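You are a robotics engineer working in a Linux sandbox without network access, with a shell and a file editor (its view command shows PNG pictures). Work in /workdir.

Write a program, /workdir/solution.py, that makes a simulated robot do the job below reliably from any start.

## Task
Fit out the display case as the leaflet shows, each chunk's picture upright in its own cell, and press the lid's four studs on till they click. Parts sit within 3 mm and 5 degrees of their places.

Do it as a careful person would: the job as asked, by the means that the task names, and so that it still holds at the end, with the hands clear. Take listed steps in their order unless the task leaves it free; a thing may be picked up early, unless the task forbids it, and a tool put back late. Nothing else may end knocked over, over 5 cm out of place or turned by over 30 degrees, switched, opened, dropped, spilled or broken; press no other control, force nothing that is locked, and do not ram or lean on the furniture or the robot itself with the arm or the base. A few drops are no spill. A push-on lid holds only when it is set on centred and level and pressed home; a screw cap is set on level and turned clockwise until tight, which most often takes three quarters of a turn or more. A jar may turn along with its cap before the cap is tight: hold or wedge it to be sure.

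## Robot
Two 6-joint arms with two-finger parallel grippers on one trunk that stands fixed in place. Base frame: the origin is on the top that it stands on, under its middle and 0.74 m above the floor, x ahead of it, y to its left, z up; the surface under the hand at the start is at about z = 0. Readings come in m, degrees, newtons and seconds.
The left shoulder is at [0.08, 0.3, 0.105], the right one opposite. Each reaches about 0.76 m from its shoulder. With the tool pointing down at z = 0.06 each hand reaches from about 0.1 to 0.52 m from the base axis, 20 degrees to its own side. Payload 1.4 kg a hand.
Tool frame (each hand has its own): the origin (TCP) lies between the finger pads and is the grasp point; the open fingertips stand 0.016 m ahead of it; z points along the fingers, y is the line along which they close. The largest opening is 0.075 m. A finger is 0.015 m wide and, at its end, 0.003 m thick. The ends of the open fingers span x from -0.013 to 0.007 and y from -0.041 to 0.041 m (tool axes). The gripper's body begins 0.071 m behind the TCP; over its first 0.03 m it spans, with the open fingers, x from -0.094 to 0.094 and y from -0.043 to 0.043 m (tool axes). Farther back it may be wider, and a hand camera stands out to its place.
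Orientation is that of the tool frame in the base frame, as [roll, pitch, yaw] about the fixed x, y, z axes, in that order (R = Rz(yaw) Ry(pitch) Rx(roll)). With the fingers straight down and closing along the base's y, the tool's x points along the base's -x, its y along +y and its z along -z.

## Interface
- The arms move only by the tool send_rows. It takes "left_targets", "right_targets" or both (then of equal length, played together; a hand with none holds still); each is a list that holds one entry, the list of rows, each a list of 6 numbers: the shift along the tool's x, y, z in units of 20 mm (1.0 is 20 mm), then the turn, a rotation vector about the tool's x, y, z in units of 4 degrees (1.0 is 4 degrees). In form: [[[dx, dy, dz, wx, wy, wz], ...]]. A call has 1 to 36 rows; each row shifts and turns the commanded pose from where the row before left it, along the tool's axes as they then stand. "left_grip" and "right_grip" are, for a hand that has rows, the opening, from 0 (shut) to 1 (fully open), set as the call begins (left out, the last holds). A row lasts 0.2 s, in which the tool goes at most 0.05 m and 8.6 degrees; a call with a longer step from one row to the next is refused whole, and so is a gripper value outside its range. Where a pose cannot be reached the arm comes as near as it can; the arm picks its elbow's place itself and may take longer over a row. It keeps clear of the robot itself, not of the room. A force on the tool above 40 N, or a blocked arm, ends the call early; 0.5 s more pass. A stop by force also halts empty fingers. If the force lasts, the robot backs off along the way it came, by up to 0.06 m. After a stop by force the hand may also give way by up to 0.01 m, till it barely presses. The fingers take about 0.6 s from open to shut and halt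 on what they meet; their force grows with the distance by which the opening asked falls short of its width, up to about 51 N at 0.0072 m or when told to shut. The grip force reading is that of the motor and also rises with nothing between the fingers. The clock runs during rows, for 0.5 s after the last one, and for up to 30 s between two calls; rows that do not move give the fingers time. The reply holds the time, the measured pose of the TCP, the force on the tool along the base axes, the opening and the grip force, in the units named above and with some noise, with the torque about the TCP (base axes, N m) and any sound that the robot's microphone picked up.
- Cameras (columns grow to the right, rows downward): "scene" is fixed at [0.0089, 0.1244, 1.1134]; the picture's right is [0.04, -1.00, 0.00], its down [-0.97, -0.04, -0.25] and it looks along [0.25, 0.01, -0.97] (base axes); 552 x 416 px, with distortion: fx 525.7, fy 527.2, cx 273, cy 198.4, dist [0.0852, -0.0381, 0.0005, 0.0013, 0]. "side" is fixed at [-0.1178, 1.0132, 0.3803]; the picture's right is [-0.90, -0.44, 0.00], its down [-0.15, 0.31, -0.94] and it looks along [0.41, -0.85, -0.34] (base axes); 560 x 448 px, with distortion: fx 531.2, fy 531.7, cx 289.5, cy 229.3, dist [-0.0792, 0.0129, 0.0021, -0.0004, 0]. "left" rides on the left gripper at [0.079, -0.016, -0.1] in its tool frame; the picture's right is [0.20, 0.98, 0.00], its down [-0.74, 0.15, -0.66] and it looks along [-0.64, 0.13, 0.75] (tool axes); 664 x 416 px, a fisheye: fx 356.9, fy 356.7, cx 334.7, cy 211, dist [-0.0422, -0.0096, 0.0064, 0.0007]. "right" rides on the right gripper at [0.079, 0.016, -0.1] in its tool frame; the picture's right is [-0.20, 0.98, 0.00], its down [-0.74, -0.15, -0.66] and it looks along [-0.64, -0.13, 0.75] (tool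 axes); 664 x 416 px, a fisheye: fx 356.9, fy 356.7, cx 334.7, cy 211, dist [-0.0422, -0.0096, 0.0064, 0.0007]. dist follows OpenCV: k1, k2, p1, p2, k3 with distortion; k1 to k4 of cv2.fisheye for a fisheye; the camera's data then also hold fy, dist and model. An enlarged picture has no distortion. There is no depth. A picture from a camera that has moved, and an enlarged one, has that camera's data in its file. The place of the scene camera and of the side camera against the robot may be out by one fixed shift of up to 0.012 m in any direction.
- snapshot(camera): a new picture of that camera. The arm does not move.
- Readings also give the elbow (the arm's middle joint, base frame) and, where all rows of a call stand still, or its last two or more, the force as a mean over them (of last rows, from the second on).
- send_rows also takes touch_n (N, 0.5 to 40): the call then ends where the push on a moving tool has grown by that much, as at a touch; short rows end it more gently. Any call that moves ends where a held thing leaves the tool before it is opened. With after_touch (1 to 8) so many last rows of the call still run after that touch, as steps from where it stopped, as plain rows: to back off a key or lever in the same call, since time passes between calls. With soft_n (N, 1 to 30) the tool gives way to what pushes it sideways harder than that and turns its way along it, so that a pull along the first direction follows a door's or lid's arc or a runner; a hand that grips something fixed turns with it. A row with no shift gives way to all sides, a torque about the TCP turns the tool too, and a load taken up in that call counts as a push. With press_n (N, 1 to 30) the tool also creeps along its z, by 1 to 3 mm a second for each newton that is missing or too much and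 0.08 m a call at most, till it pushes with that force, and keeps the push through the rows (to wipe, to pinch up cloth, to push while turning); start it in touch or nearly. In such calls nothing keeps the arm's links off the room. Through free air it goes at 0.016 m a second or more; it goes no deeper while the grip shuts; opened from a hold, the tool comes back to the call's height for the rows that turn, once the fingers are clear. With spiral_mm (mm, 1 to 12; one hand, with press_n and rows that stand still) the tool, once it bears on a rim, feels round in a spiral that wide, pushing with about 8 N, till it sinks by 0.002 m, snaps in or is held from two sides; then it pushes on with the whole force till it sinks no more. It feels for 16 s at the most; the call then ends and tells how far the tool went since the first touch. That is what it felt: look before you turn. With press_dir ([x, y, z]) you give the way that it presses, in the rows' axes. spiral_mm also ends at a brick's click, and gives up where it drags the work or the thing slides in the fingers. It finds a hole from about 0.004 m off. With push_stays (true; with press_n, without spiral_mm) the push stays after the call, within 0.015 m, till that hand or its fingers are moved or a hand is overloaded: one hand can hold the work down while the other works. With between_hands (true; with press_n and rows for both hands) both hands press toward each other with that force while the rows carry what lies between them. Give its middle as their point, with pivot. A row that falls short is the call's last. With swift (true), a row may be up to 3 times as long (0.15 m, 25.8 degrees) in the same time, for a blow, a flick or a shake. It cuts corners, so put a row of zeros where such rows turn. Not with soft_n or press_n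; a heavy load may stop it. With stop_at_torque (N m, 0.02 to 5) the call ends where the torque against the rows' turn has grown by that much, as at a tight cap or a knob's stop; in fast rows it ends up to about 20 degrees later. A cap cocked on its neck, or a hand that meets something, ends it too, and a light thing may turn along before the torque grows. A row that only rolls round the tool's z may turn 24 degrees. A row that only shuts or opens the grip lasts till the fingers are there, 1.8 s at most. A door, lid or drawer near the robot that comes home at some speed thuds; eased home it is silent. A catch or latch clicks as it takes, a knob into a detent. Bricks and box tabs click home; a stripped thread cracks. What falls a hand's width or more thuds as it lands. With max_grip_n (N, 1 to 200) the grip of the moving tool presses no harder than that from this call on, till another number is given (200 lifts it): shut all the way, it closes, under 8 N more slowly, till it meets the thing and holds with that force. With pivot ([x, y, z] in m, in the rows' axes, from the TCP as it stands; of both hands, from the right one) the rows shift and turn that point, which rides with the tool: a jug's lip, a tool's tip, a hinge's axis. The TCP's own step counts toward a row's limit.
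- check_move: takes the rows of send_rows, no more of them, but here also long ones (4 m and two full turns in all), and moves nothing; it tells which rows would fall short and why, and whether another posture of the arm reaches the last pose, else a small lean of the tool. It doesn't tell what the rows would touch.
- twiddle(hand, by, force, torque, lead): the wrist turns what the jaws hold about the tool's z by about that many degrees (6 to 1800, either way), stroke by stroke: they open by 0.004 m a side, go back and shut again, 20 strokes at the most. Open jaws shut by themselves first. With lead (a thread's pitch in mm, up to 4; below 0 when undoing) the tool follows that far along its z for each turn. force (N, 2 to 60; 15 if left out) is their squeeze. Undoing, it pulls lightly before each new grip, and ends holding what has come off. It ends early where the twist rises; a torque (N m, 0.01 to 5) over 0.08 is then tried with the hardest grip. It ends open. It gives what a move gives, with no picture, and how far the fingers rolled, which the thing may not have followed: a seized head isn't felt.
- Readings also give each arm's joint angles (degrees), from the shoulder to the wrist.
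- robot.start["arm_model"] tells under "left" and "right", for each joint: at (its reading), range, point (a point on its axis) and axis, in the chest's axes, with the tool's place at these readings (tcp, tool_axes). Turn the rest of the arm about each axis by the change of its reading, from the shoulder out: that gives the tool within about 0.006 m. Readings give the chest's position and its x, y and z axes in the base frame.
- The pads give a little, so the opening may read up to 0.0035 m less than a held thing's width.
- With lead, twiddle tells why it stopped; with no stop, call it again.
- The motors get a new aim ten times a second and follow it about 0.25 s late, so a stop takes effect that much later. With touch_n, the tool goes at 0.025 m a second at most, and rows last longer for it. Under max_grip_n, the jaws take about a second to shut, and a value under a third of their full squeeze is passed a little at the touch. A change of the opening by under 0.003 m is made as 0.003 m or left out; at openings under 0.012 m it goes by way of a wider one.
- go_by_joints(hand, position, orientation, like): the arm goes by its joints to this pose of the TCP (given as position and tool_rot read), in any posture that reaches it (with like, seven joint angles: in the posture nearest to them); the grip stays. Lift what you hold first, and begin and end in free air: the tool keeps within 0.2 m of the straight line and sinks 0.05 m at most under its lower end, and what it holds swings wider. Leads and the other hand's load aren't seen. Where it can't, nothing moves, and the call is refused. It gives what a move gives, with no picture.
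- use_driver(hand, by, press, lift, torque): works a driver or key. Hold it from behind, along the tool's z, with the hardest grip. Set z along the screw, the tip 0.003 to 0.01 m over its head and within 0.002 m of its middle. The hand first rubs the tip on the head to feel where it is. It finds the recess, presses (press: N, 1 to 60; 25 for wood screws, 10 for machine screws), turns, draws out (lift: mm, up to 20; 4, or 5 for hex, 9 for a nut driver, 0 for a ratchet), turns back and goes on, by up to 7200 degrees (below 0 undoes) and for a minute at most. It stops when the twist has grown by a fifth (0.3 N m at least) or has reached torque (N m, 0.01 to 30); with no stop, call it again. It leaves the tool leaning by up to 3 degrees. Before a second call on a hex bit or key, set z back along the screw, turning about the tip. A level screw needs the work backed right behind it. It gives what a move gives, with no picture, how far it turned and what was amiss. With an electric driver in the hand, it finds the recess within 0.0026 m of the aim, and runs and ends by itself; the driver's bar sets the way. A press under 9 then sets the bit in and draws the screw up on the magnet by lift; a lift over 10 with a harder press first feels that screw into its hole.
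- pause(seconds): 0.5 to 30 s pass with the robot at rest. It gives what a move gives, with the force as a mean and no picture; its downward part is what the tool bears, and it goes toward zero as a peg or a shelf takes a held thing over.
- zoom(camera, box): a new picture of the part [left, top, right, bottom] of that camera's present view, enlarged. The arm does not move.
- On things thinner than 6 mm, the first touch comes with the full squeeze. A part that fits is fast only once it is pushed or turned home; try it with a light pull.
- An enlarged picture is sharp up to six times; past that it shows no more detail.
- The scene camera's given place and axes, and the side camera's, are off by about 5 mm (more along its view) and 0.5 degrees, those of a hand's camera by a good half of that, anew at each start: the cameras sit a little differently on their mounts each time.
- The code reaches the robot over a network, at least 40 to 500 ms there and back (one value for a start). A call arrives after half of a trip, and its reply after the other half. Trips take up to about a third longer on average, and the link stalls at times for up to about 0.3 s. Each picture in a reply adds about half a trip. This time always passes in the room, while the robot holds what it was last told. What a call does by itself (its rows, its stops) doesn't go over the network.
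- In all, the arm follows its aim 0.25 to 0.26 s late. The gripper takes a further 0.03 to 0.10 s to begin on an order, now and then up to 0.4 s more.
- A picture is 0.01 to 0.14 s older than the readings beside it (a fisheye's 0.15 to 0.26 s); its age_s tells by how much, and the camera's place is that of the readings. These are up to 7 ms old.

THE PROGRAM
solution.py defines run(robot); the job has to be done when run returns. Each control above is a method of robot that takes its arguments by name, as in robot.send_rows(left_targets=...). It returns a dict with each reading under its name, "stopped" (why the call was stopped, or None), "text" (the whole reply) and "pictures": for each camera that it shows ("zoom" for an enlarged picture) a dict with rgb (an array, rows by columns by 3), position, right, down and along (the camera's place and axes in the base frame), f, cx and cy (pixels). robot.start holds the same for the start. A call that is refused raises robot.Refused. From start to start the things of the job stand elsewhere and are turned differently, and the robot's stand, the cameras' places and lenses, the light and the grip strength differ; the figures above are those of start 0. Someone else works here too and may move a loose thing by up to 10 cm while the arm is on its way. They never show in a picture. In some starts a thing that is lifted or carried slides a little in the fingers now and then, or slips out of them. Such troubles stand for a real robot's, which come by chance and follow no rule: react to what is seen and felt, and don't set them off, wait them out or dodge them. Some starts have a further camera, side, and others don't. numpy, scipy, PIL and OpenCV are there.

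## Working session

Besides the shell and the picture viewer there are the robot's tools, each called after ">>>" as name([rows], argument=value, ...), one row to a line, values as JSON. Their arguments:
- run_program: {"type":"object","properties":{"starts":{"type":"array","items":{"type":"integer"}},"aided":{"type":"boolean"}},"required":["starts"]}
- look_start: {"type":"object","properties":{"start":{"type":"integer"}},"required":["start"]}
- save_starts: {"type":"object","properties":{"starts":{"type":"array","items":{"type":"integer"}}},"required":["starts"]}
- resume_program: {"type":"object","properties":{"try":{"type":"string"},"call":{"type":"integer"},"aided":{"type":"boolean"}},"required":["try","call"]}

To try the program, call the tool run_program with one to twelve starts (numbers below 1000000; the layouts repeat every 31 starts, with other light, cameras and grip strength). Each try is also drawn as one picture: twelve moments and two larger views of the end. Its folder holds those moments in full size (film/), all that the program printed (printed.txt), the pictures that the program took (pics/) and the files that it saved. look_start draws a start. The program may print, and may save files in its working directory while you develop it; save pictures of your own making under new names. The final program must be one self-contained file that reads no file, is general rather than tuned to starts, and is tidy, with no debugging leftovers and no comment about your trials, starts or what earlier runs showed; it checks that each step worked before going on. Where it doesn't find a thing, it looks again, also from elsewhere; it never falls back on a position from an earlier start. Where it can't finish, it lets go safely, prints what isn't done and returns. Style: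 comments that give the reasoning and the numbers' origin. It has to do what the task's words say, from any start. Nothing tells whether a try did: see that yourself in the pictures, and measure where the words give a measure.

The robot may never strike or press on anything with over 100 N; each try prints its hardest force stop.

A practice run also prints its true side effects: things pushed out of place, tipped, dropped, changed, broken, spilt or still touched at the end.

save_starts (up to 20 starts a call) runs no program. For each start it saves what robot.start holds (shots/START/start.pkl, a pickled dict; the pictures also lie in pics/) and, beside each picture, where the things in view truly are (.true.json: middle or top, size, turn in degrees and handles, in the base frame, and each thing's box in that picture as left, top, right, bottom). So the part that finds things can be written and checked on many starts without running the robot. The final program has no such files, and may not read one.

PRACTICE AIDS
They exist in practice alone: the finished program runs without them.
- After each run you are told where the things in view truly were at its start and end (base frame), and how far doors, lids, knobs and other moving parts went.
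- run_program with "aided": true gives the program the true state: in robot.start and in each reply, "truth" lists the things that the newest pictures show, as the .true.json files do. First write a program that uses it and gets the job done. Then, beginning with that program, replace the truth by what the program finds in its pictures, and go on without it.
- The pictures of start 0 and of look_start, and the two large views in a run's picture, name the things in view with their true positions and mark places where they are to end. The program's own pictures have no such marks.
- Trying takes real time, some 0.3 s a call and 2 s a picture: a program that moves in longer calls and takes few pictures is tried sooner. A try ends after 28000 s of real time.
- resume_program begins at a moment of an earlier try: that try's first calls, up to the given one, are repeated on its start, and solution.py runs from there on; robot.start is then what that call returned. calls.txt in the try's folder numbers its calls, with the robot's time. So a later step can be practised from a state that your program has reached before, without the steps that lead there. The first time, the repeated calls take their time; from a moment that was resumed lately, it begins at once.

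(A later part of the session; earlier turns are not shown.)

>>> run_program(starts=[2,6,15,18,28,1,3,4,5,8,11,19], aided=true)

```text
start 2: the program ran to its end; ended at 1076 s after 555 calls; force stops 0; side effects: none; picture: runs/032_start2/film.png
truly, at the start (base frame, m): display case middle [0.325, -0.19, 0.024], turned 101.0 degrees; long divider middle [0.336, 0.135, 0.019], turned -72.0 degrees; short divider middle [0.245, 0.105, 0.019], turned -72.0 degrees; short divider middle [0.275, 0.115, 0.019], turned -72.0 degrees; short divider middle [0.306, 0.125, 0.019], turned -72.0 degrees; red painted chunk middle [0.277, -0.436, 0.01], turned -55.0 degrees; yellow painted chunk middle [0.095, -0.608, 0.01], turned -172.0 degrees; blue painted chunk middle [0.333, -0.546, 0.01], turned -15.0 degrees; pink painted chunk middle [0.177, -0.464, 0.01], turned 157.0 degrees; green painted chunk middle [0.125, -0.353, 0.01], turned 84.0 degrees; black painted chunk middle [0.468, -0.327, 0.01], turned 15.0 degrees; orange painted chunk middle [0.521, -0.574, 0.01], turned -161.0 degrees; purple painted chunk middle [0.436, -0.656, 0.01], turned 129.0 degrees; clear lid middle [0.529, -0.454, 0.012], turned -177.0 degrees; press stud middle [0.218, 0.009, 0.008], turned 19.0 degrees; press stud middle [0.141, -0.047, 0.008], turned -63.0 degrees
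truly, at the end (base frame, m): display case middle [0.33, -0.188, 0.024], turned 101.0 degrees; long divider middle [0.33, -0.188, 0.022], turned -79.0 degrees; short divider middle [0.317, -0.121, 0.022], turned -169.0 degrees; short divider middle [0.343, -0.255, 0.022], turned -169.0 degrees; short divider middle [0.33, -0.188, 0.022], turned -169.0 degrees; red painted chunk middle [0.319, -0.294, 0.018], turned 101.0 degrees; yellow painted chunk middle [0.306, -0.227, 0.018], turned 101.0 degrees; blue painted chunk middle [0.292, -0.16, 0.018], turned 102.0 degrees; pink painted chunk middle [0.28, -0.093, 0.018], turned 101.0 degrees; green painted chunk middle [0.378, -0.282, 0.018], turned 101.0 degrees; black painted chunk middle [0.366, -0.216, 0.018], turned 101.0 degrees; orange painted chunk middle [0.353, -0.148, 0.018], turned 101.0 degrees; purple painted chunk middle [0.339, -0.083, 0.018], turned 100.0 degrees; clear lid middle [0.331, -0.189, 0.048], turned -79.0 degrees; press stud middle [0.367, -0.039, 0.048], turned 137.0 degrees; press stud middle [0.42, -0.312, 0.048], turned -144.0 degrees
The display case is fitted out and its studs have clicked.

start 6: the program ran to its end; ended at 1358 s after 564 calls; force stops 1, the hardest at 45 N; side effects: none; picture: runs/032_start6/film.png
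truly, at the start (base frame, m): display case middle [0.24, 0.172, 0.024], turned -79.0 degrees; long divider middle [0.246, 0.568, 0.019], turned -86.0 degrees; short divider middle [0.151, 0.561, 0.019], turned -86.0 degrees; short divider middle [0.182, 0.563, 0.019], turned -86.0 degrees; short divider middle [0.214, 0.565, 0.019], turned -86.0 degrees; red painted chunk middle [0.383, 0.125, 0.01], turned -144.0 degrees; yellow painted chunk middle [0.279, -0.261, 0.01], turned 84.0 degrees; blue painted chunk middle [0.262, -0.089, 0.01], turned -117.0 degrees; pink painted chunk middle [0.113, -0.167, 0.01], turned 172.0 degrees; green painted chunk middle [0.182, -0.077, 0.01], turned 175.0 degrees; black painted chunk middle [0.276, -0.167, 0.01], turned -37.0 degrees; orange painted chunk middle [0.187, -0.156, 0.01], turned -32.0 degrees; purple painted chunk middle [0.013, 0.087, 0.01], turned -63.0 degrees; clear lid middle [0.477, -0.178, 0.012], turned -58.0 degrees; press stud middle [0.007, 0.364, 0.008], turned -113.0 degrees; press stud middle [0.403, 0.49, 0.008], turned 106.0 degrees
truly, at the end (base frame, m): display case middle [0.241, 0.174, 0.024], turned -80.0 degrees; long divider middle [0.241, 0.174, 0.022], turned 100.0 degrees; short divider middle [0.253, 0.107, 0.022], turned -170.0 degrees; short divider middle [0.23, 0.241, 0.022], turned -170.0 degrees; short divider middle [0.241, 0.174, 0.022], turned -170.0 degrees; red painted chunk middle [0.254, 0.28, 0.018], turned -80.0 degrees; yellow painted chunk middle [0.267, 0.212, 0.018], turned -80.0 degrees; blue painted chunk middle [0.277, 0.146, 0.018], turned -80.0 degrees; pink painted chunk middle [0.29, 0.08, 0.018], turned -80.0 degrees; green painted chunk middle [0.193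, 0.269, 0.018], turned -80.0 degrees; black painted chunk middle [0.205, 0.202, 0.018], turned -81.0 degrees; orange painted chunk middle [0.218, 0.136, 0.018], turned -80.0 degrees; purple painted chunk middle [0.228, 0.069, 0.018], turned -80.0 degrees; clear lid middle [0.241, 0.175, 0.048], turned -80.0 degrees; press stud middle [0.201, 0.026, 0.048], turned 167.0 degrees; press stud middle [0.329, 0.048, 0.048], turned -169.0 degrees
The display case is fitted out and its studs have clicked.

start 15: the program ran to its end; ended at 1096 s after 529 calls; force stops 0; side effects: none; picture: runs/032_start15/film.png
truly, at the start (base frame, m): display case middle [0.34, 0.2, 0.024], turned -90.0 degrees; long divider middle [0.45, 0.526, 0.019], turned -101.0 degrees; short divider middle [0.356, 0.545, 0.019], turned -101.0 degrees; short divider middle [0.387, 0.539, 0.019], turned -101.0 degrees; short divider middle [0.419, 0.533, 0.019], turned -101.0 degrees; red painted chunk middle [0.315, -0.134, 0.01], turned 93.0 degrees; yellow painted chunk middle [0.334, -0.36, 0.01], turned -108.0 degrees; blue painted chunk middle [0.12, 0.083, 0.01], turned -125.0 degrees; pink painted chunk middle [0.459, 0.124, 0.01], turned 147.0 degrees; green painted chunk middle [0.274, -0.287, 0.01], turned 130.0 degrees; black painted chunk middle [0.099, 0.159, 0.01], turned -60.0 degrees; orange painted chunk middle [0.308, -0.016, 0.01], turned -162.0 degrees; purple painted chunk middle [0.464, 0.222, 0.01], turned 122.0 degrees; clear lid middle [0.529, -0.13, 0.012], turned -29.0 degrees; press stud middle [0.248, 0.653, 0.008], turned 52.0 degrees; press stud middle [0.456, 0.325, 0.008], turned 77.0 degrees
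truly, at the end (base frame, m): display case middle [0.341, 0.201, 0.024], turned -90.0 degrees; long divider middle [0.341, 0.201, 0.022], turned 90.0 degrees; short divider middle [0.341, 0.133, 0.022], turned 180.0 degrees; short divider middle [0.341, 0.269, 0.022], turned 180.0 degrees; short divider middle [0.341, 0.201, 0.022], turned 180.0 degrees; red painted chunk middle [0.372, 0.301, 0.018], turned -91.0 degrees; yellow painted chunk middle [0.371, 0.235, 0.018], turned -90.0 degrees; blue painted chunk middle [0.371, 0.168, 0.018], turned -90.0 degrees; pink painted chunk middle [0.372, 0.1, 0.018], turned -89.0 degrees; green painted chunk middle [0.31, 0.303, 0.018], turned -90.0 degrees; black painted chunk middle [0.311, 0.236, 0.018], turned -90.0 degrees; orange painted chunk middle [0.31, 0.167, 0.018], turned -90.0 degrees; purple painted chunk middle [0.309, 0.099, 0.018], turned -90.0 degrees; clear lid middle [0.341, 0.2, 0.048], turned 90.0 degrees; press stud middle [0.277, 0.34, 0.05], turned -138.0 degrees; press stud middle [0.405, 0.061, 0.048], turned -178.0 degrees
The display case is fitted out and its studs have clicked.

start 18: the program ran to its end; ended at 967 s after 516 calls; force stops 0; side effects: none; picture: runs/032_start18/film.png
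truly, at the start (base frame, m): display case middle [0.336, 0.169, 0.024], turned 91.0 degrees; long divider middle [0.483, 0.53, 0.019], turned -98.0 degrees; short divider middle [0.388, 0.544, 0.019], turned -98.0 degrees; short divider middle [0.42, 0.539, 0.019], turned -98.0 degrees; short divider middle [0.451, 0.535, 0.019], turned -98.0 degrees; red painted chunk middle [0.341, -0.033, 0.01], turned 11.0 degrees; yellow painted chunk middle [0.091, 0.099, 0.01], turned -111.0 degrees; blue painted chunk middle [0.183, -0.132, 0.01], turned 156.0 degrees; pink painted chunk middle [0.472, 0.3, 0.01], turned -165.0 degrees; green painted chunk middle [0.158, -0.268, 0.01], turned 157.0 degrees; black painted chunk middle [0.173, 0.081, 0.01], turned 136.0 degrees; orange painted chunk middle [0.127, -0.06, 0.01], turned -119.0 degrees; purple painted chunk middle [0.18, 0.209, 0.01], turned 114.0 degrees; clear lid middle [0.565, -0.148, 0.012], turned -15.0 degrees; press stud middle [0.354, 0.442, 0.008], turned 70.0 degrees; press stud middle [0.32, 0.521, 0.008], turned 106.0 degrees
truly, at the end (base frame, m): display case middle [0.336, 0.168, 0.024], turned 91.0 degrees; long divider middle [0.335, 0.168, 0.022], turned 91.0 degrees; short divider middle [0.334, 0.236, 0.022], turned -179.0 degrees; short divider middle [0.337, 0.1, 0.022], turned -179.0 degrees; short divider middle [0.335, 0.168, 0.022], turned -179.0 degrees; red painted chunk middle [0.306, 0.066, 0.018], turned 91.0 degrees; yellow painted chunk middle [0.304, 0.133, 0.018], turned 91.0 degrees; blue painted chunk middle [0.305, 0.202, 0.018], turned 90.0 degrees; pink painted chunk middle [0.303, 0.27, 0.018], turned 91.0 degrees; green painted chunk middle [0.369, 0.066,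 0.018], turned 91.0 degrees; black painted chunk middle [0.367, 0.134, 0.018], turned 92.0 degrees; orange painted chunk middle [0.366, 0.203, 0.018], turned 91.0 degrees; purple painted chunk middle [0.363, 0.271, 0.018], turned 91.0 degrees; clear lid middle [0.336, 0.169, 0.048], turned 91.0 degrees; press stud middle [0.273, 0.028, 0.048], turned -5.0 degrees; press stud middle [0.268, 0.306, 0.048], turned 77.0 degrees
The display case is fitted out and its studs have clicked.

start 28: the program ran to its end; ended at 1156 s after 547 calls; force stops 0; side effects: none; picture: runs/032_start28/film.png
truly, at the start (base frame, m): display case middle [0.338, 0.2, 0.024], turned -90.0 degrees; long divider middle [0.318, 0.584, 0.019], turned -67.0 degrees; short divider middle [0.23, 0.546, 0.019], turned -67.0 degrees; short divider middle [0.26, 0.559, 0.019], turned -67.0 degrees; short divider middle [0.289, 0.572, 0.019], turned -67.0 degrees; red painted chunk middle [0.132, 0.081, 0.01], turned -36.0 degrees; yellow painted chunk middle [0.268, -0.153, 0.01], turned -120.0 degrees; blue painted chunk middle [0.338, 0.0, 0.01], turned 75.0 degrees; pink painted chunk middle [0.227, 0.299, 0.01], turned 21.0 degrees; green painted chunk middle [0.436, -0.175, 0.01], turned -94.0 degrees; black painted chunk middle [0.101, -0.179, 0.01], turned 73.0 degrees; orange painted chunk middle [0.299, -0.085, 0.01], turned 79.0 degrees; purple painted chunk middle [0.484, 0.103, 0.01], turned 40.0 degrees; clear lid middle [0.576, -0.123, 0.012], turned -92.0 degrees; press stud middle [0.444, 0.364, 0.008], turned 68.0 degrees; press stud middle [0.287, 0.412, 0.008], turned 53.0 degrees
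truly, at the end (base frame, m): display case middle [0.359, 0.179, 0.024], turned -90.0 degrees; long divider middle [0.359, 0.179, 0.022], turned -90.0 degrees; short divider middle [0.359, 0.111, 0.022], turned -180.0 degrees; short divider middle [0.359, 0.247, 0.022], turned -180.0 degrees; short divider middle [0.359, 0.179, 0.022], turned -180.0 degrees; red painted chunk middle [0.39, 0.282, 0.018], turned -90.0 degrees; yellow painted chunk middle [0.389, 0.213, 0.018], turned -90.0 degrees; blue painted chunk middle [0.39, 0.144, 0.018], turned -90.0 degrees; pink painted chunk middle [0.391, 0.077, 0.018], turned -90.0 degrees; green painted chunk middle [0.328, 0.28, 0.018], turned -90.0 degrees; black painted chunk middle [0.329, 0.213, 0.018], turned -89.0 degrees; orange painted chunk middle [0.33, 0.145, 0.018], turned -90.0 degrees; purple painted chunk middle [0.33, 0.077, 0.018], turned -90.0 degrees; clear lid middle [0.36, 0.18, 0.048], turned -90.0 degrees; press stud middle [0.294, 0.317, 0.048], turned -140.0 degrees; press stud middle [0.424, 0.318, 0.048], turned 40.0 degrees
The display case is fitted out and its studs have clicked.

start 1: the program ran to its end; ended at 1098 s after 587 calls; force stops 0; side effects: none; picture: runs/032_start1/film.png
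truly, at the start (base frame, m): display case middle [0.324, 0.163, 0.024], turned 95.0 degrees; long divider middle [0.276, 0.564, 0.019], turned -72.0 degrees; short divider middle [0.185, 0.535, 0.019], turned -72.0 degrees; short divider middle [0.215, 0.545, 0.019], turned -72.0 degrees; short divider middle [0.246, 0.555, 0.019], turned -72.0 degrees; red painted chunk middle [0.346, -0.095, 0.01], turned 104.0 degrees; yellow painted chunk middle [0.403, -0.307, 0.01], turned 31.0 degrees; blue painted chunk middle [0.127, -0.156, 0.01], turned -120.0 degrees; pink painted chunk middle [0.147, 0.204, 0.01], turned 130.0 degrees; green painted chunk middle [0.461, 0.051, 0.01], turned -102.0 degrees; black painted chunk middle [0.097, 0.061, 0.01], turned -80.0 degrees; orange painted chunk middle [0.376, -0.229, 0.01], turned 106.0 degrees; purple painted chunk middle [0.182, 0.075, 0.01], turned -81.0 degrees; clear lid middle [0.557, -0.104, 0.012], turned -175.0 degrees; press stud middle [0.46, 0.257, 0.008], turned 160.0 degrees; press stud middle [0.172, 0.362, 0.008], turned 110.0 degrees
truly, at the end (base frame, m): display case middle [0.322, 0.16, 0.024], turned 95.0 degrees; long divider middle [0.322, 0.16, 0.022], turned 95.0 degrees; short divider middle [0.315, 0.228, 0.022], turned -175.0 degrees; short divider middle [0.328, 0.092, 0.022], turned -174.0 degrees; short divider middle [0.322, 0.16, 0.022], turned -175.0 degrees; red painted chunk middle [0.301, 0.055, 0.018], turned 96.0 degrees; yellow painted chunk middle [0.293, 0.123, 0.018], turned 95.0 degrees; blue painted chunk middle [0.287, 0.191, 0.018], turned 96.0 degrees; pink painted chunk middle [0.281, 0.259, 0.018], turned 96.0 degrees; green painted chunk middle [0.362,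 0.062, 0.018], turned 95.0 degrees; black painted chunk middle [0.355, 0.13, 0.018], turned 96.0 degrees; orange painted chunk middle [0.348, 0.197, 0.018], turned 95.0 degrees; purple painted chunk middle [0.342, 0.265, 0.018], turned 96.0 degrees; clear lid middle [0.323, 0.161, 0.048], turned -85.0 degrees; press stud middle [0.27, 0.016, 0.048], turned 112.0 degrees; press stud middle [0.373, 0.305, 0.048], turned -21.0 degrees
The display case is fitted out and its studs have clicked.

start 3: the program ran to its end; ended at 1163 s after 536 calls; force stops 0; side effects: none; picture: runs/032_start3/film.png
truly, at the start (base frame, m): display case middle [0.329, 0.183, 0.024], turned 47.0 degrees; long divider middle [0.358, 0.52, 0.019], turned -90.0 degrees; short divider middle [0.262, 0.52, 0.019], turned -90.0 degrees; short divider middle [0.294, 0.52, 0.019], turned -90.0 degrees; short divider middle [0.326, 0.52, 0.019], turned -90.0 degrees; red painted chunk middle [0.217, -0.201, 0.01], turned 177.0 degrees; yellow painted chunk middle [0.333, -0.162, 0.01], turned -55.0 degrees; blue painted chunk middle [0.266, -0.124, 0.01], turned 14.0 degrees; pink painted chunk middle [0.345, -0.345, 0.01], turned -103.0 degrees; green painted chunk middle [0.212, -0.269, 0.01], turned 17.0 degrees; black painted chunk middle [0.321, -0.025, 0.01], turned 51.0 degrees; orange painted chunk middle [0.173, -0.093, 0.01], turned 142.0 degrees; purple painted chunk middle [0.254, -0.03, 0.01], turned -106.0 degrees; clear lid middle [0.528, -0.166, 0.012], turned -126.0 degrees; press stud middle [0.45, 0.398, 0.008], turned 136.0 degrees; press stud middle [0.324, 0.685, 0.008], turned -68.0 degrees
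truly, at the end (base frame, m): display case middle [0.33, 0.182, 0.024], turned 48.0 degrees; long divider middle [0.329, 0.182, 0.022], turned 48.0 degrees; short divider middle [0.375, 0.232, 0.022], turned 138.0 degrees; short divider middle [0.284, 0.132, 0.022], turned 138.0 degrees; short divider middle [0.329, 0.182, 0.022], turned 138.0 degrees; red painted chunk middle [0.238, 0.128, 0.018], turned 48.0 degrees; yellow painted chunk middle [0.284, 0.179, 0.018], turned 48.0 degrees; blue painted chunk middle [0.329, 0.229, 0.018], turned 48.0 degrees; pink painted chunk middle [0.374, 0.279, 0.018], turned 49.0 degrees; green painted chunk middle [0.284, 0.087, 0.018], turned 48.0 degrees; black painted chunk middle [0.329, 0.137, 0.018], turned 49.0 degrees; orange painted chunk middle [0.374, 0.187, 0.018], turned 49.0 degrees; purple painted chunk middle [0.419, 0.237, 0.018], turned 48.0 degrees; clear lid middle [0.33, 0.18, 0.048], turned -132.0 degrees; press stud middle [0.375, 0.328, 0.048], turned -88.0 degrees; press stud middle [0.188, 0.122, 0.05], turned -26.0 degrees
The display case is fitted out and its studs have clicked.

start 4: the program ran to its end; ended at 1384 s after 613 calls; force stops 0; side effects: none; picture: runs/032_start4/film.png
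truly, at the start (base frame, m): display case middle [0.281, 0.072, 0.024], turned 0.0 degrees; long divider middle [0.338, 0.357, 0.019], turned -90.0 degrees; short divider middle [0.242, 0.357, 0.019], turned -90.0 degrees; short divider middle [0.274, 0.357, 0.019], turned -90.0 degrees; short divider middle [0.306, 0.357, 0.019], turned -90.0 degrees; red painted chunk middle [0.181, -0.285, 0.01], turned 78.0 degrees; yellow painted chunk middle [0.294, -0.105, 0.01], turned -62.0 degrees; blue painted chunk middle [0.178, -0.457, 0.01], turned 153.0 degrees; pink painted chunk middle [0.304, -0.382, 0.01], turned 127.0 degrees; green painted chunk middle [0.352, -0.516, 0.01], turned 100.0 degrees; black painted chunk middle [0.283, -0.169, 0.01], turned -16.0 degrees; orange painted chunk middle [0.277, -0.536, 0.01], turned 30.0 degrees; purple painted chunk middle [0.174, -0.165, 0.01], turned -126.0 degrees; clear lid middle [0.559, -0.336, 0.012], turned 129.0 degrees; press stud middle [0.304, 0.182, 0.008], turned -127.0 degrees; press stud middle [0.446, 0.234, 0.008], turned 18.0 degrees
truly, at the end (base frame, m): display case middle [0.283, 0.076, 0.024], turned -1.0 degrees; long divider middle [0.283, 0.076, 0.022], turned -1.0 degrees; short divider middle [0.351, 0.075, 0.022], turned -91.0 degrees; short divider middle [0.215, 0.078, 0.022], turned -91.0 degrees; short divider middle [0.283, 0.077, 0.022], turned -91.0 degrees; red painted chunk middle [0.182, 0.11, 0.018], turned -1.0 degrees; yellow painted chunk middle [0.25, 0.108, 0.018], turned -1.0 degrees; blue painted chunk middle [0.317, 0.107, 0.018], turned -1.0 degrees; pink painted chunk middle [0.384, 0.106, 0.018], turned -1.0 degrees; green painted chunk middle [0.181, 0.048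, 0.018], turned -1.0 degrees; black painted chunk middle [0.249, 0.048, 0.018], turned 0.0 degrees; orange painted chunk middle [0.318, 0.046, 0.018], turned -2.0 degrees; purple painted chunk middle [0.385, 0.044, 0.018], turned -1.0 degrees; clear lid middle [0.282, 0.077, 0.048], turned 179.0 degrees; press stud middle [0.143, 0.014, 0.048], turned 83.0 degrees; press stud middle [0.423, 0.139, 0.048], turned 4.0 degrees
The display case is fitted out and its studs have clicked.

start 5: the program ran to its end; ended at 1172 s after 557 calls; force stops 0; side effects: none; picture: runs/032_start5/film.png
truly, at the start (base frame, m): display case middle [0.342, 0.188, 0.024], turned -88.0 degrees; long divider middle [0.322, 0.544, 0.019], turned -91.0 degrees; short divider middle [0.226, 0.545, 0.019], turned -91.0 degrees; short divider middle [0.258, 0.545, 0.019], turned -91.0 degrees; short divider middle [0.29, 0.544, 0.019], turned -91.0 degrees; red painted chunk middle [0.326, -0.333, 0.01], turned -21.0 degrees; yellow painted chunk middle [0.218, 0.158, 0.01], turned -108.0 degrees; blue painted chunk middle [0.232, -0.264, 0.01], turned 55.0 degrees; pink painted chunk middle [0.486, 0.115, 0.01], turned 65.0 degrees; green painted chunk middle [0.221, -0.134, 0.01], turned 19.0 degrees; black painted chunk middle [0.129, 0.025, 0.01], turned -56.0 degrees; orange painted chunk middle [0.186, -0.188, 0.01], turned 5.0 degrees; purple painted chunk middle [0.143, 0.145, 0.01], turned 35.0 degrees; clear lid middle [0.554, -0.128, 0.012], turned 145.0 degrees; press stud middle [0.403, 0.579, 0.008], turned -13.0 degrees; press stud middle [0.449, 0.211, 0.008], turned -87.0 degrees
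truly, at the end (base frame, m): display case middle [0.341, 0.189, 0.024], turned -89.0 degrees; long divider middle [0.341, 0.189, 0.022], turned -89.0 degrees; short divider middle [0.342, 0.121, 0.022], turned -179.0 degrees; short divider middle [0.339, 0.257, 0.022], turned -179.0 degrees; short divider middle [0.34, 0.189, 0.022], turned -179.0 degrees; red painted chunk middle [0.368, 0.291, 0.018], turned -89.0 degrees; yellow painted chunk middle [0.371, 0.223, 0.018], turned -89.0 degrees; blue painted chunk middle [0.372, 0.155, 0.018], turned -89.0 degrees; pink painted chunk middle [0.374, 0.087, 0.018], turned -89.0 degrees; green painted chunk middle [0.306, 0.29, 0.018], turned -89.0 degrees; black painted chunk middle [0.309, 0.224, 0.018], turned -89.0 degrees; orange painted chunk middle [0.311, 0.155, 0.018], turned -89.0 degrees; purple painted chunk middle [0.312, 0.087, 0.018], turned -89.0 degrees; clear lid middle [0.341, 0.19, 0.048], turned -89.0 degrees; press stud middle [0.408, 0.051, 0.048], turned -86.0 degrees; press stud middle [0.273, 0.327, 0.048], turned -176.0 degrees
The display case is fitted out and its studs have clicked.

start 8: the program ran to its end; ended at 970 s after 493 calls; force stops 0; side effects: none; picture: runs/032_start8/film.png
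truly, at the start (base frame, m): display case middle [0.338, 0.201, 0.024], turned -90.0 degrees; long divider middle [0.334, 0.554, 0.019], turned -70.0 degrees; short divider middle [0.244, 0.521, 0.019], turned -70.0 degrees; short divider middle [0.274, 0.532, 0.019], turned -70.0 degrees; short divider middle [0.304, 0.543, 0.019], turned -70.0 degrees; red painted chunk middle [0.278, -0.027, 0.01], turned -176.0 degrees; yellow painted chunk middle [0.182, -0.066, 0.01], turned -63.0 degrees; blue painted chunk middle [0.202, -0.229, 0.01], turned -69.0 degrees; pink painted chunk middle [0.485, 0.194, 0.01], turned -31.0 degrees; green painted chunk middle [0.09, -0.126, 0.01], turned -171.0 degrees; black painted chunk middle [0.131, 0.022, 0.01], turned 58.0 degrees; orange painted chunk middle [0.258, -0.176, 0.01], turned -7.0 degrees; purple painted chunk middle [0.452, 0.114, 0.01], turned 70.0 degrees; clear lid middle [0.505, -0.2, 0.012], turned 51.0 degrees; press stud middle [0.495, 0.47, 0.008], turned 134.0 degrees; press stud middle [0.17, 0.471, 0.008], turned 130.0 degrees
truly, at the end (base frame, m): display case middle [0.338, 0.201, 0.024], turned -90.0 degrees; long divider middle [0.338, 0.201, 0.022], turned -90.0 degrees; short divider middle [0.338, 0.133, 0.022], turned -180.0 degrees; short divider middle [0.338, 0.269, 0.022], turned -180.0 degrees; short divider middle [0.338, 0.201, 0.022], turned -180.0 degrees; red painted chunk middle [0.369, 0.303, 0.018], turned -90.0 degrees; yellow painted chunk middle [0.368, 0.235, 0.018], turned -90.0 degrees; blue painted chunk middle [0.37, 0.168, 0.018], turned -89.0 degrees; pink painted chunk middle [0.37, 0.1, 0.018], turned -90.0 degrees; green painted chunk middle [0.307, 0.301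, 0.018], turned -90.0 degrees; black painted chunk middle [0.307, 0.235, 0.018], turned -89.0 degrees; orange painted chunk middle [0.307, 0.167, 0.018], turned -90.0 degrees; purple painted chunk middle [0.307, 0.1, 0.018], turned -90.0 degrees; clear lid middle [0.338, 0.2, 0.048], turned -90.0 degrees; press stud middle [0.403, 0.34, 0.048], turned 121.0 degrees; press stud middle [0.273, 0.339, 0.048], turned 175.0 degrees
The display case is fitted out and its studs have clicked.

start 11: the program ran to its end; ended at 1104 s after 496 calls; force stops 0; side effects: none; picture: runs/032_start11/film.png
truly, at the start (base frame, m): display case middle [0.231, 0.161, 0.024], turned -94.0 degrees; long divider middle [0.328, 0.48, 0.019], turned -73.0 degrees; short divider middle [0.237, 0.451, 0.019], turned -73.0 degrees; short divider middle [0.267, 0.461, 0.019], turned -73.0 degrees; short divider middle [0.298, 0.47, 0.019], turned -73.0 degrees; red painted chunk middle [0.321, -0.113, 0.01], turned 106.0 degrees; yellow painted chunk middle [0.283, -0.21, 0.01], turned -178.0 degrees; blue painted chunk middle [0.418, -0.315, 0.01], turned 100.0 degrees; pink painted chunk middle [0.368, 0.205, 0.01], turned 147.0 degrees; green painted chunk middle [0.382, -0.025, 0.01], turned 170.0 degrees; black painted chunk middle [0.224, -0.25, 0.01], turned -29.0 degrees; orange painted chunk middle [0.218, -0.148, 0.01], turned -3.0 degrees; purple painted chunk middle [0.293, -0.42, 0.01], turned -152.0 degrees; clear lid middle [0.538, -0.172, 0.012], turned 168.0 degrees; press stud middle [0.404, 0.326, 0.008], turned 115.0 degrees; press stud middle [0.528, 0.539, 0.008], turned 84.0 degrees
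truly, at the end (base frame, m): display case middle [0.234, 0.16, 0.024], turned -95.0 degrees; long divider middle [0.233, 0.16, 0.022], turned -95.0 degrees; short divider middle [0.227, 0.093, 0.022], turned -5.0 degrees; short divider middle [0.239, 0.228, 0.022], turned -5.0 degrees; short divider middle [0.233, 0.16, 0.022], turned -5.0 degrees; red painted chunk middle [0.274, 0.259, 0.018], turned -95.0 degrees; yellow painted chunk middle [0.267, 0.191, 0.018], turned -95.0 degrees; blue painted chunk middle [0.262, 0.124, 0.018], turned -96.0 degrees; pink painted chunk middle [0.255, 0.056, 0.018], turned -95.0 degrees; green painted chunk middle [0.213, 0.264, 0.018], turned -95.0 degrees; black painted chunk middle [0.207, 0.197, 0.018], turned -95.0 degrees; orange painted chunk middle [0.2, 0.129, 0.018], turned -95.0 degrees; purple painted chunk middle [0.195, 0.062, 0.018], turned -95.0 degrees; clear lid middle [0.233, 0.161, 0.048], turned -95.0 degrees; press stud middle [0.156, 0.028, 0.048], turned 32.0 degrees; press stud middle [0.286, 0.016, 0.048], turned 121.0 degrees
The display case is fitted out and its studs have clicked.

start 19: the program ran to its end; ended at 1223 s after 412 calls; force stops 0; side effects: none; picture: runs/032_start19/film.png
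truly, at the start (base frame, m): display case middle [0.287, 0.152, 0.024], turned -171.0 degrees; long divider middle [0.399, 0.464, 0.019], turned -84.0 degrees; short divider middle [0.303, 0.453, 0.019], turned -84.0 degrees; short divider middle [0.335, 0.457, 0.019], turned -84.0 degrees; short divider middle [0.367, 0.46, 0.019], turned -84.0 degrees; red painted chunk middle [0.249, -0.258, 0.01], turned -32.0 degrees; yellow painted chunk middle [0.387, -0.187, 0.01], turned -72.0 degrees; blue painted chunk middle [0.132, -0.238, 0.01], turned 20.0 degrees; pink painted chunk middle [0.323, -0.242, 0.01], turned 67.0 degrees; green painted chunk middle [0.265, -0.034, 0.01], turned 143.0 degrees; black painted chunk middle [0.111, -0.078, 0.01], turned 50.0 degrees; orange painted chunk middle [0.092, -0.158, 0.01], turned -141.0 degrees; purple painted chunk middle [0.343, -0.032, 0.01], turned 16.0 degrees; clear lid middle [0.581, -0.206, 0.012], turned 72.0 degrees; press stud middle [0.454, 0.336, 0.008], turned -80.0 degrees; press stud middle [0.45, 0.376, 0.008], turned -70.0 degrees
truly, at the end (base frame, m): display case middle [0.287, 0.152, 0.024], turned -171.0 degrees; long divider middle [0.287, 0.153, 0.022], turned 9.0 degrees; short divider middle [0.22, 0.142, 0.022], turned 99.0 degrees; short divider middle [0.354, 0.163, 0.022], turned 99.0 degrees; short divider middle [0.287, 0.153, 0.022], turned 99.0 degrees; red painted chunk middle [0.391, 0.138, 0.018], turned -171.0 degrees; yellow painted chunk middle [0.326, 0.126, 0.018], turned -171.0 degrees; blue painted chunk middle [0.258, 0.117, 0.018], turned -171.0 degrees; pink painted chunk middle [0.191, 0.106, 0.018], turned -171.0 degrees; green painted chunk middle [0.383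, 0.2, 0.018], turned -172.0 degrees; black painted chunk middle [0.315, 0.188, 0.018], turned -171.0 degrees; orange painted chunk middle [0.248, 0.177, 0.018], turned -171.0 degrees; purple painted chunk middle [0.181, 0.166, 0.018], turned -171.0 degrees; clear lid middle [0.581, -0.206, 0.012], turned 72.0 degrees; press stud middle [0.454, 0.336, 0.008], turned -80.0 degrees; press stud middle [0.45, 0.376, 0.008], turned -70.0 degrees
Giving up: no hand can reach the lid.
Not fitted: lid, stud 1, stud 2, stud 3, stud 4
```

```bash
cd /workdir; for s in 15 3; do echo == $s; n=$(grep -n "plan stud 1" runs/032_start$s/log.txt | head -1 | cut -d: -f1); tail -n +$n runs/032_start$s/log.txt | grep "plan\|touch \[\|sought\|heard\|press_n': [238]0\?[,}]\|LEFT\|SETBACK\|thumb" | cut -c1-210; done
```

```text
== 15
1156 406 plan stud 1 at [ 0.47  0.32 -0.  ] taking 0.14 direct 0.21 left tilt 5 None
1224 430   send l 7 {'press_n': 3} [411.3  73.5  61.4] F [0.25, -0.7, 3.09] gap 0.0148 
1224 430 touch [ 0.27 -1.02  3.29 -0.13 -0.23 -0.1 ]
1224 430 sought [ 0.27 -1.02  3.29 -0.13 -0.23 -0.1 ]
1235 431   send l 7 {'press_n': 20} [410.5  74.2  58. ] F [-3.54, -1.92, 17.79] gap 0.0148  heard: snap
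1251 435 LEFT stud 1 [-0.2  0.6  0.5 -0.6 -0.2 -0.2] max 0.6 TRUE [-0.3  1.9  9.5] yaw 77 tilt 0
1251 435 plan stud 2 at [ 0.31  0.39 -0.  ] taking 0.00 direct 0.00 left tilt 0 None
1308 458   send l 7 {'press_n': 3} [403.5 344.8  63.2] F [-0.14, -0.3, 3.46] gap 0.0148 
1308 458 touch [-0.01 -1.54  7.63 -0.13 -0.06  0.02]
1356 459   send l 7 {'press_n': 8, 'spiral_mm': 6} [406.  343.4  58.4] F [-1.18, -1.05, 8.23] gap 0.0148 stopped in row 7 (left hand): it sank and bears again, or is held from two sides; the commanded pose is n
1364 460 sought [ 0.4   0.94  2.06 -1.7   1.34  0.45]
1372 461   send l 7 {'press_n': 20} [405.3 344.1  55.4] F [-0.47, -2.13, 17.77] gap 0.0148  heard: snap
1385 465 LEFT stud 2 [ 0.9  0.2 -0.4 -1.1  1.9  0.4] max 1.6 TRUE [270.3  70.9   9.5] yaw -73 tilt 0
1385 465 plan stud 3 at [ 0.26  0.65 -0.  ] taking 0.07 direct 0.10 left tilt 5 None
1446 488   send l 7 {'press_n': 3} [279.  337.1  54.3] F [0.22, 0.34, 0.51] gap 0.0148 
1446 488 touch [ 0.22 -0.66  3.64 -0.09  0.11  0.19]
1446 488 sought [ 0.22 -0.66  3.64 -0.09  0.11  0.19]
1454 489   send l 7 {'press_n': 20} [278.6 336.   50.8] F [-2.26, 3.82, 19.39] gap 0.0148  heard: snap
1462 490   send l 7 {'press_n': 1.5} [279.5 336.1  53.6] F [-0.85, 0.93, 3.83] gap 0.0148  heard: pop
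1472 493 LEFT stud 3 [ 0.1 -0.1  2.7  0.1  0.4  0.2] max 2.7 TRUE [-1.  -0.5 11.5] yaw 57 tilt 0
1473 493 plan stud 4 at [0.21 0.2  0.  ] taking 0.00 direct 0.00 left tilt 0 None
1527 516   send l 7 {'press_n': 3} [282.3  76.9  59.5] F [0.03, -0.21, 0.52] gap 0.0144 
1527 516 touch [-0.44  0.19  2.81  0.12 -0.02  0.28]
1527 516 sought [-0.44  0.19  2.81  0.12 -0.02  0.28]
1536 517   send l 7 {'press_n': 20} [282.1  76.8  56.5] F [-3.02, -1.6, 18.34] gap 0.0148  heard: snap
1552 521 LEFT stud 4 [-0.2  0.   1.4  1.1 -0.1  0.4] max 1.6 TRUE [91.5 90.6  9.5] yaw 47 tilt 0
== 3
1179 377 plan stud 1 at [ 0.46  0.39 -0.  ] taking 0.04 direct 0.04 left tilt 0 None
1251 404   send l 7 {'press_n': 3} [374.  330.5  55.8] F [-0.19, 0.01, 0.73] gap 0.0146 
1251 404 touch [ 0.17  0.09  3.2  -0.17  0.05 -0.04]
1251 404 sought [ 0.17  0.09  3.2  -0.17  0.05 -0.04]
1261 405   send l 7 {'press_n': 20} [373.8 331.5  54.1] F [-1.65, -2.89, 18.24] gap 0.0146 
1276 409 LEFT stud 1 [ 0.6 -0.8  3.2 -1.1 -0.3  0.1] max 3.4 TRUE [ 1.2  0.5 11.5] yaw -45 tilt 0
1294 416 thumb [ 0.16  0.57  4.   -0.03 -0.09  0.14]
1303 417   send l 7 {'press_n': 30} [374.  328.2  67.9] F [1.52, 2.83, 24.34] gap 0.0  heard: snap
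1316 419 plan stud 2 at [ 0.34  0.68 -0.  ] taking 0.37 direct 0.48 left tilt 10 None
1389 444   send l 7 {'press_n': 3} [184.  124.8  62.7] F [0.12, 0.06, 1.23] gap 0.0149 
1389 444 touch [-0.64  0.    4.68 -0.06 -0.13 -0.02]
1475 445   send l 7 {'press_n': 8, 'spiral_mm': 6} [185.1 122.2  62.1] F [2.45, 1.13, 8.38] gap 0.0146  the left tool went since the first touch: [0.0007, -0.0007, -0.0001]
1485 446 sought [-3.36 -2.44  4.42  3.42  0.09 -0.45]
1494 447   send l 7 {'press_n': 20} [185.8 121.5  60.6] F [4.16, 3.13, 19.85] gap 0.0149  heard: snap
1503 448   send l 7 {'press_n': 1.5} [187.2 119.6  62.9] F [-1.49, 2.43, 2.04] gap 0.0149  heard: pop
1515 451 LEFT stud 2 [-0.7  0.1  4.   1.4  0.4 -0.4] max 4.2 TRUE [ 0.8 -0.4 11.5] yaw -89 tilt 0
1515 451 plan stud 3 at [0.2  0.44 0.  ] taking 0.00 direct 0.00 left tilt 0 None
1574 476   send l 7 {'press_n': 3} [281.4  35.2  62. ] F [0.56, 0.21, 0.76] gap 0.0149 
1574 476 touch [ 0.54 -0.    2.55  0.01 -0.05 -0.05]
1574 476 sought [ 0.54 -0.    2.55  0.01 -0.05 -0.05]
1582 477   send l 7 {'press_n': 20} [281.   35.4  58.2] F [1.8, 2.39, 17.96] gap 0.0149  heard: snap
1597 481 LEFT stud 3 [ 1.3  0.1  0.4 -0.   0.5  0. ] max 1.4 TRUE [  0.4 130.   11.5] yaw -74 tilt 0
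1597 481 plan stud 4 at [0.28 0.41 0.  ] taking 0.05 direct 0.08 left tilt 5 None
1654 506   send l 7 {'press_n': 3} [470.  244.8  60.1] F [0.85, -0.72, 3.44] gap 0.0149 
1654 506 touch [-1.21 -0.29  7.94 -0.02  0.45 -0.04]
1709 507   send l 7 {'press_n': 8, 'spiral_mm': 6} [469.9 242.1  54.3] F [-1.14, -0.97, 8.12] gap 0.0149 stopped in row 7 (left hand): it sank and bears again, or is held from two sides; the commanded pose is n
1716 508 sought [ 0.6   1.04  2.37 -0.19  3.79  0.55]
1723 509   send l 7 {'press_n': 20} [469.2 243.5  50.4] F [-1.63, -3.66, 17.09] gap 0.0149 
1734 513 LEFT stud 4 [0.8 0.7 0.2 0.1 2.  0.5] max 1.2 TRUE [ -32.8 -124.2    9.5] yaw 29 tilt 0
1745 520 thumb [-0.28  1.56  2.27  0.13 -0.18  0.05]
1752 521   send l 7 {'press_n': 30} [467.2 244.8  60.8] F [-2.7, -3.05, 22.66] gap 0.0  heard: snap
```

```bash
cd /workdir && grep -n " lid\|SETBACK" runs/032_start19/log.txt | cut -c1-170 | head -24; cat sm.sh; ./sm.sh 032 | cut -c1-170 | head -70
```

```text
333: 157  22   fit#11 lid scene 1 share 0.83 n 246 d [-34.   -13.95  -2.91   0.4    0.01  -7.88] sd [3.47 2.01 1.17 0.14 0.13 0.32]
334: 158  22   fit#12 lid scene 1 share 1.00 n 165 d [ 8.89  6.63 -2.84  0.4   0.17  7.93] sd [3.47 1.97 1.2  0.14 0.13 0.29]
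3583: 774 138 SETBACK#1 the red chunk was not where it had been @ install place fetch take sight_part sight expect
8351:1676 385 SETBACK#2 no hand can reach the lid @ install place fetch drag_clear
8354:1681 388   fit#219 lid scene 1 share 0.85 n 249 d [-26.69 -11.99  -1.36   0.17  -0.03  -6.53] sd [2.87 1.67 0.99 0.1  0.09 0.27]
8355:1681 388   fit#220 lid scene 1 share 1.00 n 109 d [14.73 13.03 -1.18  0.19 -0.04 11.32] sd [4.12 2.03 1.34 0.15 0.11 0.32]
8356:1682 388 SETBACK#3 no hand can reach the lid @ install place fetch drag_clear
8357:1683 389   fit#221 lid scene 1 share 0.87 n 252 d [-28.11 -12.6   -1.1    0.13  -0.01  -6.57] sd [2.85 1.66 0.99 0.1  0.09 0.26]
8358:1683 389   fit#222 lid scene 1 share 1.00 n 106 d [16.14 16.24 -0.27  0.1  -0.02 11.43] sd [4.08 2.01 1.34 0.14 0.11 0.32]
8359:1683 389 SETBACK#4 no hand can reach the lid @ install place fetch drag_clear
8360:1684 390   fit#223 lid scene 1 share 0.85 n 258 d [-28.5  -12.15  -0.93   0.11  -0.01  -8.52] sd [2.84 1.65 0.98 0.1  0.09 0.25]
8361:1684 390   fit#224 lid scene 1 share 1.00 n 135 d [18.01 15.24 -0.59  0.1   0.04  9.3 ] sd [3.13 1.72 1.09 0.11 0.1  0.25]
8362:1684 390 SETBACK#5 no hand can reach the lid @ install place fetch drag_clear
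8363:1685 391   fit#225 lid scene 1 share 0.86 n 251 d [-25.05 -11.42  -0.63   0.08   0.01  -6.51] sd [2.77 1.61 0.96 0.1  0.09 0.26]
8364:1685 391   fit#226 lid scene 1 share 1.00 n 107 d [17.62 17.5  -0.1   0.07 -0.02 11.35] sd [3.79 1.88 1.24 0.13 0.11 0.31]
8365:1685 391 SETBACK#6 no hand can reach the lid @ install place fetch drag_clear
8366:1686 392   fit#227 lid scene 1 share 0.86 n 256 d [-27.21 -12.47  -0.56   0.07  -0.01  -7.73] sd [2.76 1.61 0.96 0.1  0.09 0.25]
8367:1686 392   fit#228 lid scene 1 share 1.00 n 159 d [18.97 15.22 -0.41  0.07  0.05  8.2 ] sd [2.87 1.63 1.   0.1  0.09 0.24]
8368:1686 392 SETBACK#7 no hand can reach the lid @ install place fetch drag_clear
8369:1687 393   fit#229 lid scene 1 share 0.88 n 252 d [-26.46 -12.35  -0.48   0.05   0.01  -5.67] sd [2.69 1.57 0.93 0.09 0.09 0.25]
8370:1687 393   fit#230 lid scene 1 share 1.00 n 108 d [17.86 17.48 -0.05  0.05 -0.02 11.23] sd [3.53 1.77 1.15 0.13 0.11 0.31]
8371:1687 393 SETBACK#8 no hand can reach the lid @ install place fetch drag_clear
8372:1688 394   fit#231 lid scene 1 share 0.83 n 252 d [-26.76 -11.54  -0.39   0.05   0.01  -8.59] sd [2.68 1.56 0.92 0.09 0.09 0.25]
8373:1688 394   fit#232 lid scene 1 share 1.00 n 117 d [17.96 16.38 -0.16  0.05 -0.02 10.4 ] sd [3.26 1.64 1.06 0.11 0.11 0.29]
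#!/bin/bash
# sm.sh run-prefix : setbacks etc.
for d in runs/$1*; do echo "== $d $(tail -1 $d/log.txt | cut -c1-100)"; grep -h "SETBACK\|heard\|Error\|DONE\|stopped in${2:+\\|$2}" $d/log.txt | sed 's/  */ /g; s/send \(.\) .*gap [0-9.]*/\1/; s/; the commanded.*//; s/(the readings.*//' | cut -c1-150 | awk '{k=$0; sub(/^ *[0-9]+ [0-9]+ (SETBACK#[0-9]+)?/,"",k); if(k!=p)print; p=k}' | head -${3:-25}; done
== runs/032_start1 1722 573 DONE
 846 278 SETBACK#1 the black chunk does not sit in its place @ install place check_seated
1261 427 l heard: snap
1447 462 SETBACK#2 the stud 2 does not sit in its place @ install place check_seated
1550 502 r heard: snap
1710 568 l heard: snap
1722 573 DONE
== runs/032_start11 1543 484 DONE
1178 382 l heard: snap
1543 484 DONE
== runs/032_start15 1556 522 DONE
 525 145 SETBACK#1 the yellow chunk was not where it had been @ install place fetch take sight_part sight expect
 588 167 SETBACK#3 the yellow chunk was not where it had been @ install place fetch take sight_part expect
1235 431 l heard: snap
1356 459 l stopped in row 7 (left hand): it sank and bears again, or is held from two sides
1372 461 l heard: snap
1462 490 l heard: pop
1536 517 l heard: snap
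1556 522 DONE
== runs/032_start18 1422 506 DONE
 506 151 SETBACK#1 no room to fold the left arm @ install place bring may_go make_way park
1053 373 l heard: snap
1162 406 l stopped in row 7 (left hand): it sank and bears again, or is held from two sides
1175 408 l heard: snap
1422 506 DONE
== runs/032_start19 1697 402 DONE
 774 138 SETBACK#1 the red chunk was not where it had been @ install place fetch take sight_part sight expect
1676 385 SETBACK#2 no hand can reach the lid @ install place fetch drag_clear
1697 402 DONE
== runs/032_start2 1830 540 DONE
 686 221 SETBACK#1 the green chunk was not where it had been @ install place fetch take sight_part sight expect
1210 406 l stopped in row 7 (left hand): it sank and bears again, or is held from two sides
1227 408 l heard: snap
1416 439 r heard: snap
1603 478 SETBACK#3 the stud 3 does not sit in its place @ install place check_seated
1669 504 r heard: snap
1830 540 DONE
== runs/032_start28 1667 536 DONE
 532 139 SETBACK#1 the yellow chunk was not where it had been @ install place fetch take sight_part sight expect
 986 302 SETBACK#2 the black chunk does not sit in its place @ install place check_seated
1406 445 l heard: snap
1633 529 l stopped in row 7 (left hand): it sank and bears again, or is held from two sides
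1647 531 l heard: snap
1667 536 DONE
== runs/032_start3 1763 524 DONE
 574 151 SETBACK#1 the red chunk does not sit in its place @ install place check_seated
1019 329 SETBACK#2 the purple chunk was not where it had been @ install place fetch take sight_part sight expect
1303 417 l heard: snap
1503 448 l heard: pop
1582 477 l heard: snap
1709 507 l stopped in row 7 (left hand): it sank and bears again, or is held from two sides
1752 521 l heard: snap
1763 524 DONE
== runs/032_start4 1965 599 DONE
 880 182 SETBACK#1 the red chunk does not sit in its place @ install place check_seated
1387 393 SETBACK#2 the purple chunk does not sit in its place @ install place check_seated
1634 485 l heard: snap
1965 599 DONE
== runs/032_start5 1714 548 DONE
1389 453 l heard: snap
1691 541 l stopped in row 7 (left hand): it sank and bears again, or is held from two sides
1703 543 l heard: snap
1714 548 DONE
== runs/032_start6 1781 543 DONE
 619 163 SETBACK#1 the yellow chunk does not sit in its place @ install place check_seated
1015 312 SETBACK#2 no clear way for the left arm @ install place fetch put_down travel route
1015 312 SETBACK#3 the purple chunk cannot be fitted as it is held @ install place bring
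1374 402 l heard: snap
1545 463 l stopped in row 5 (left hand): the force on the tool passed its limit at 45 N 
1545 463 SETBACK#4 the left arm was held up @ install place fetch take move follow
```

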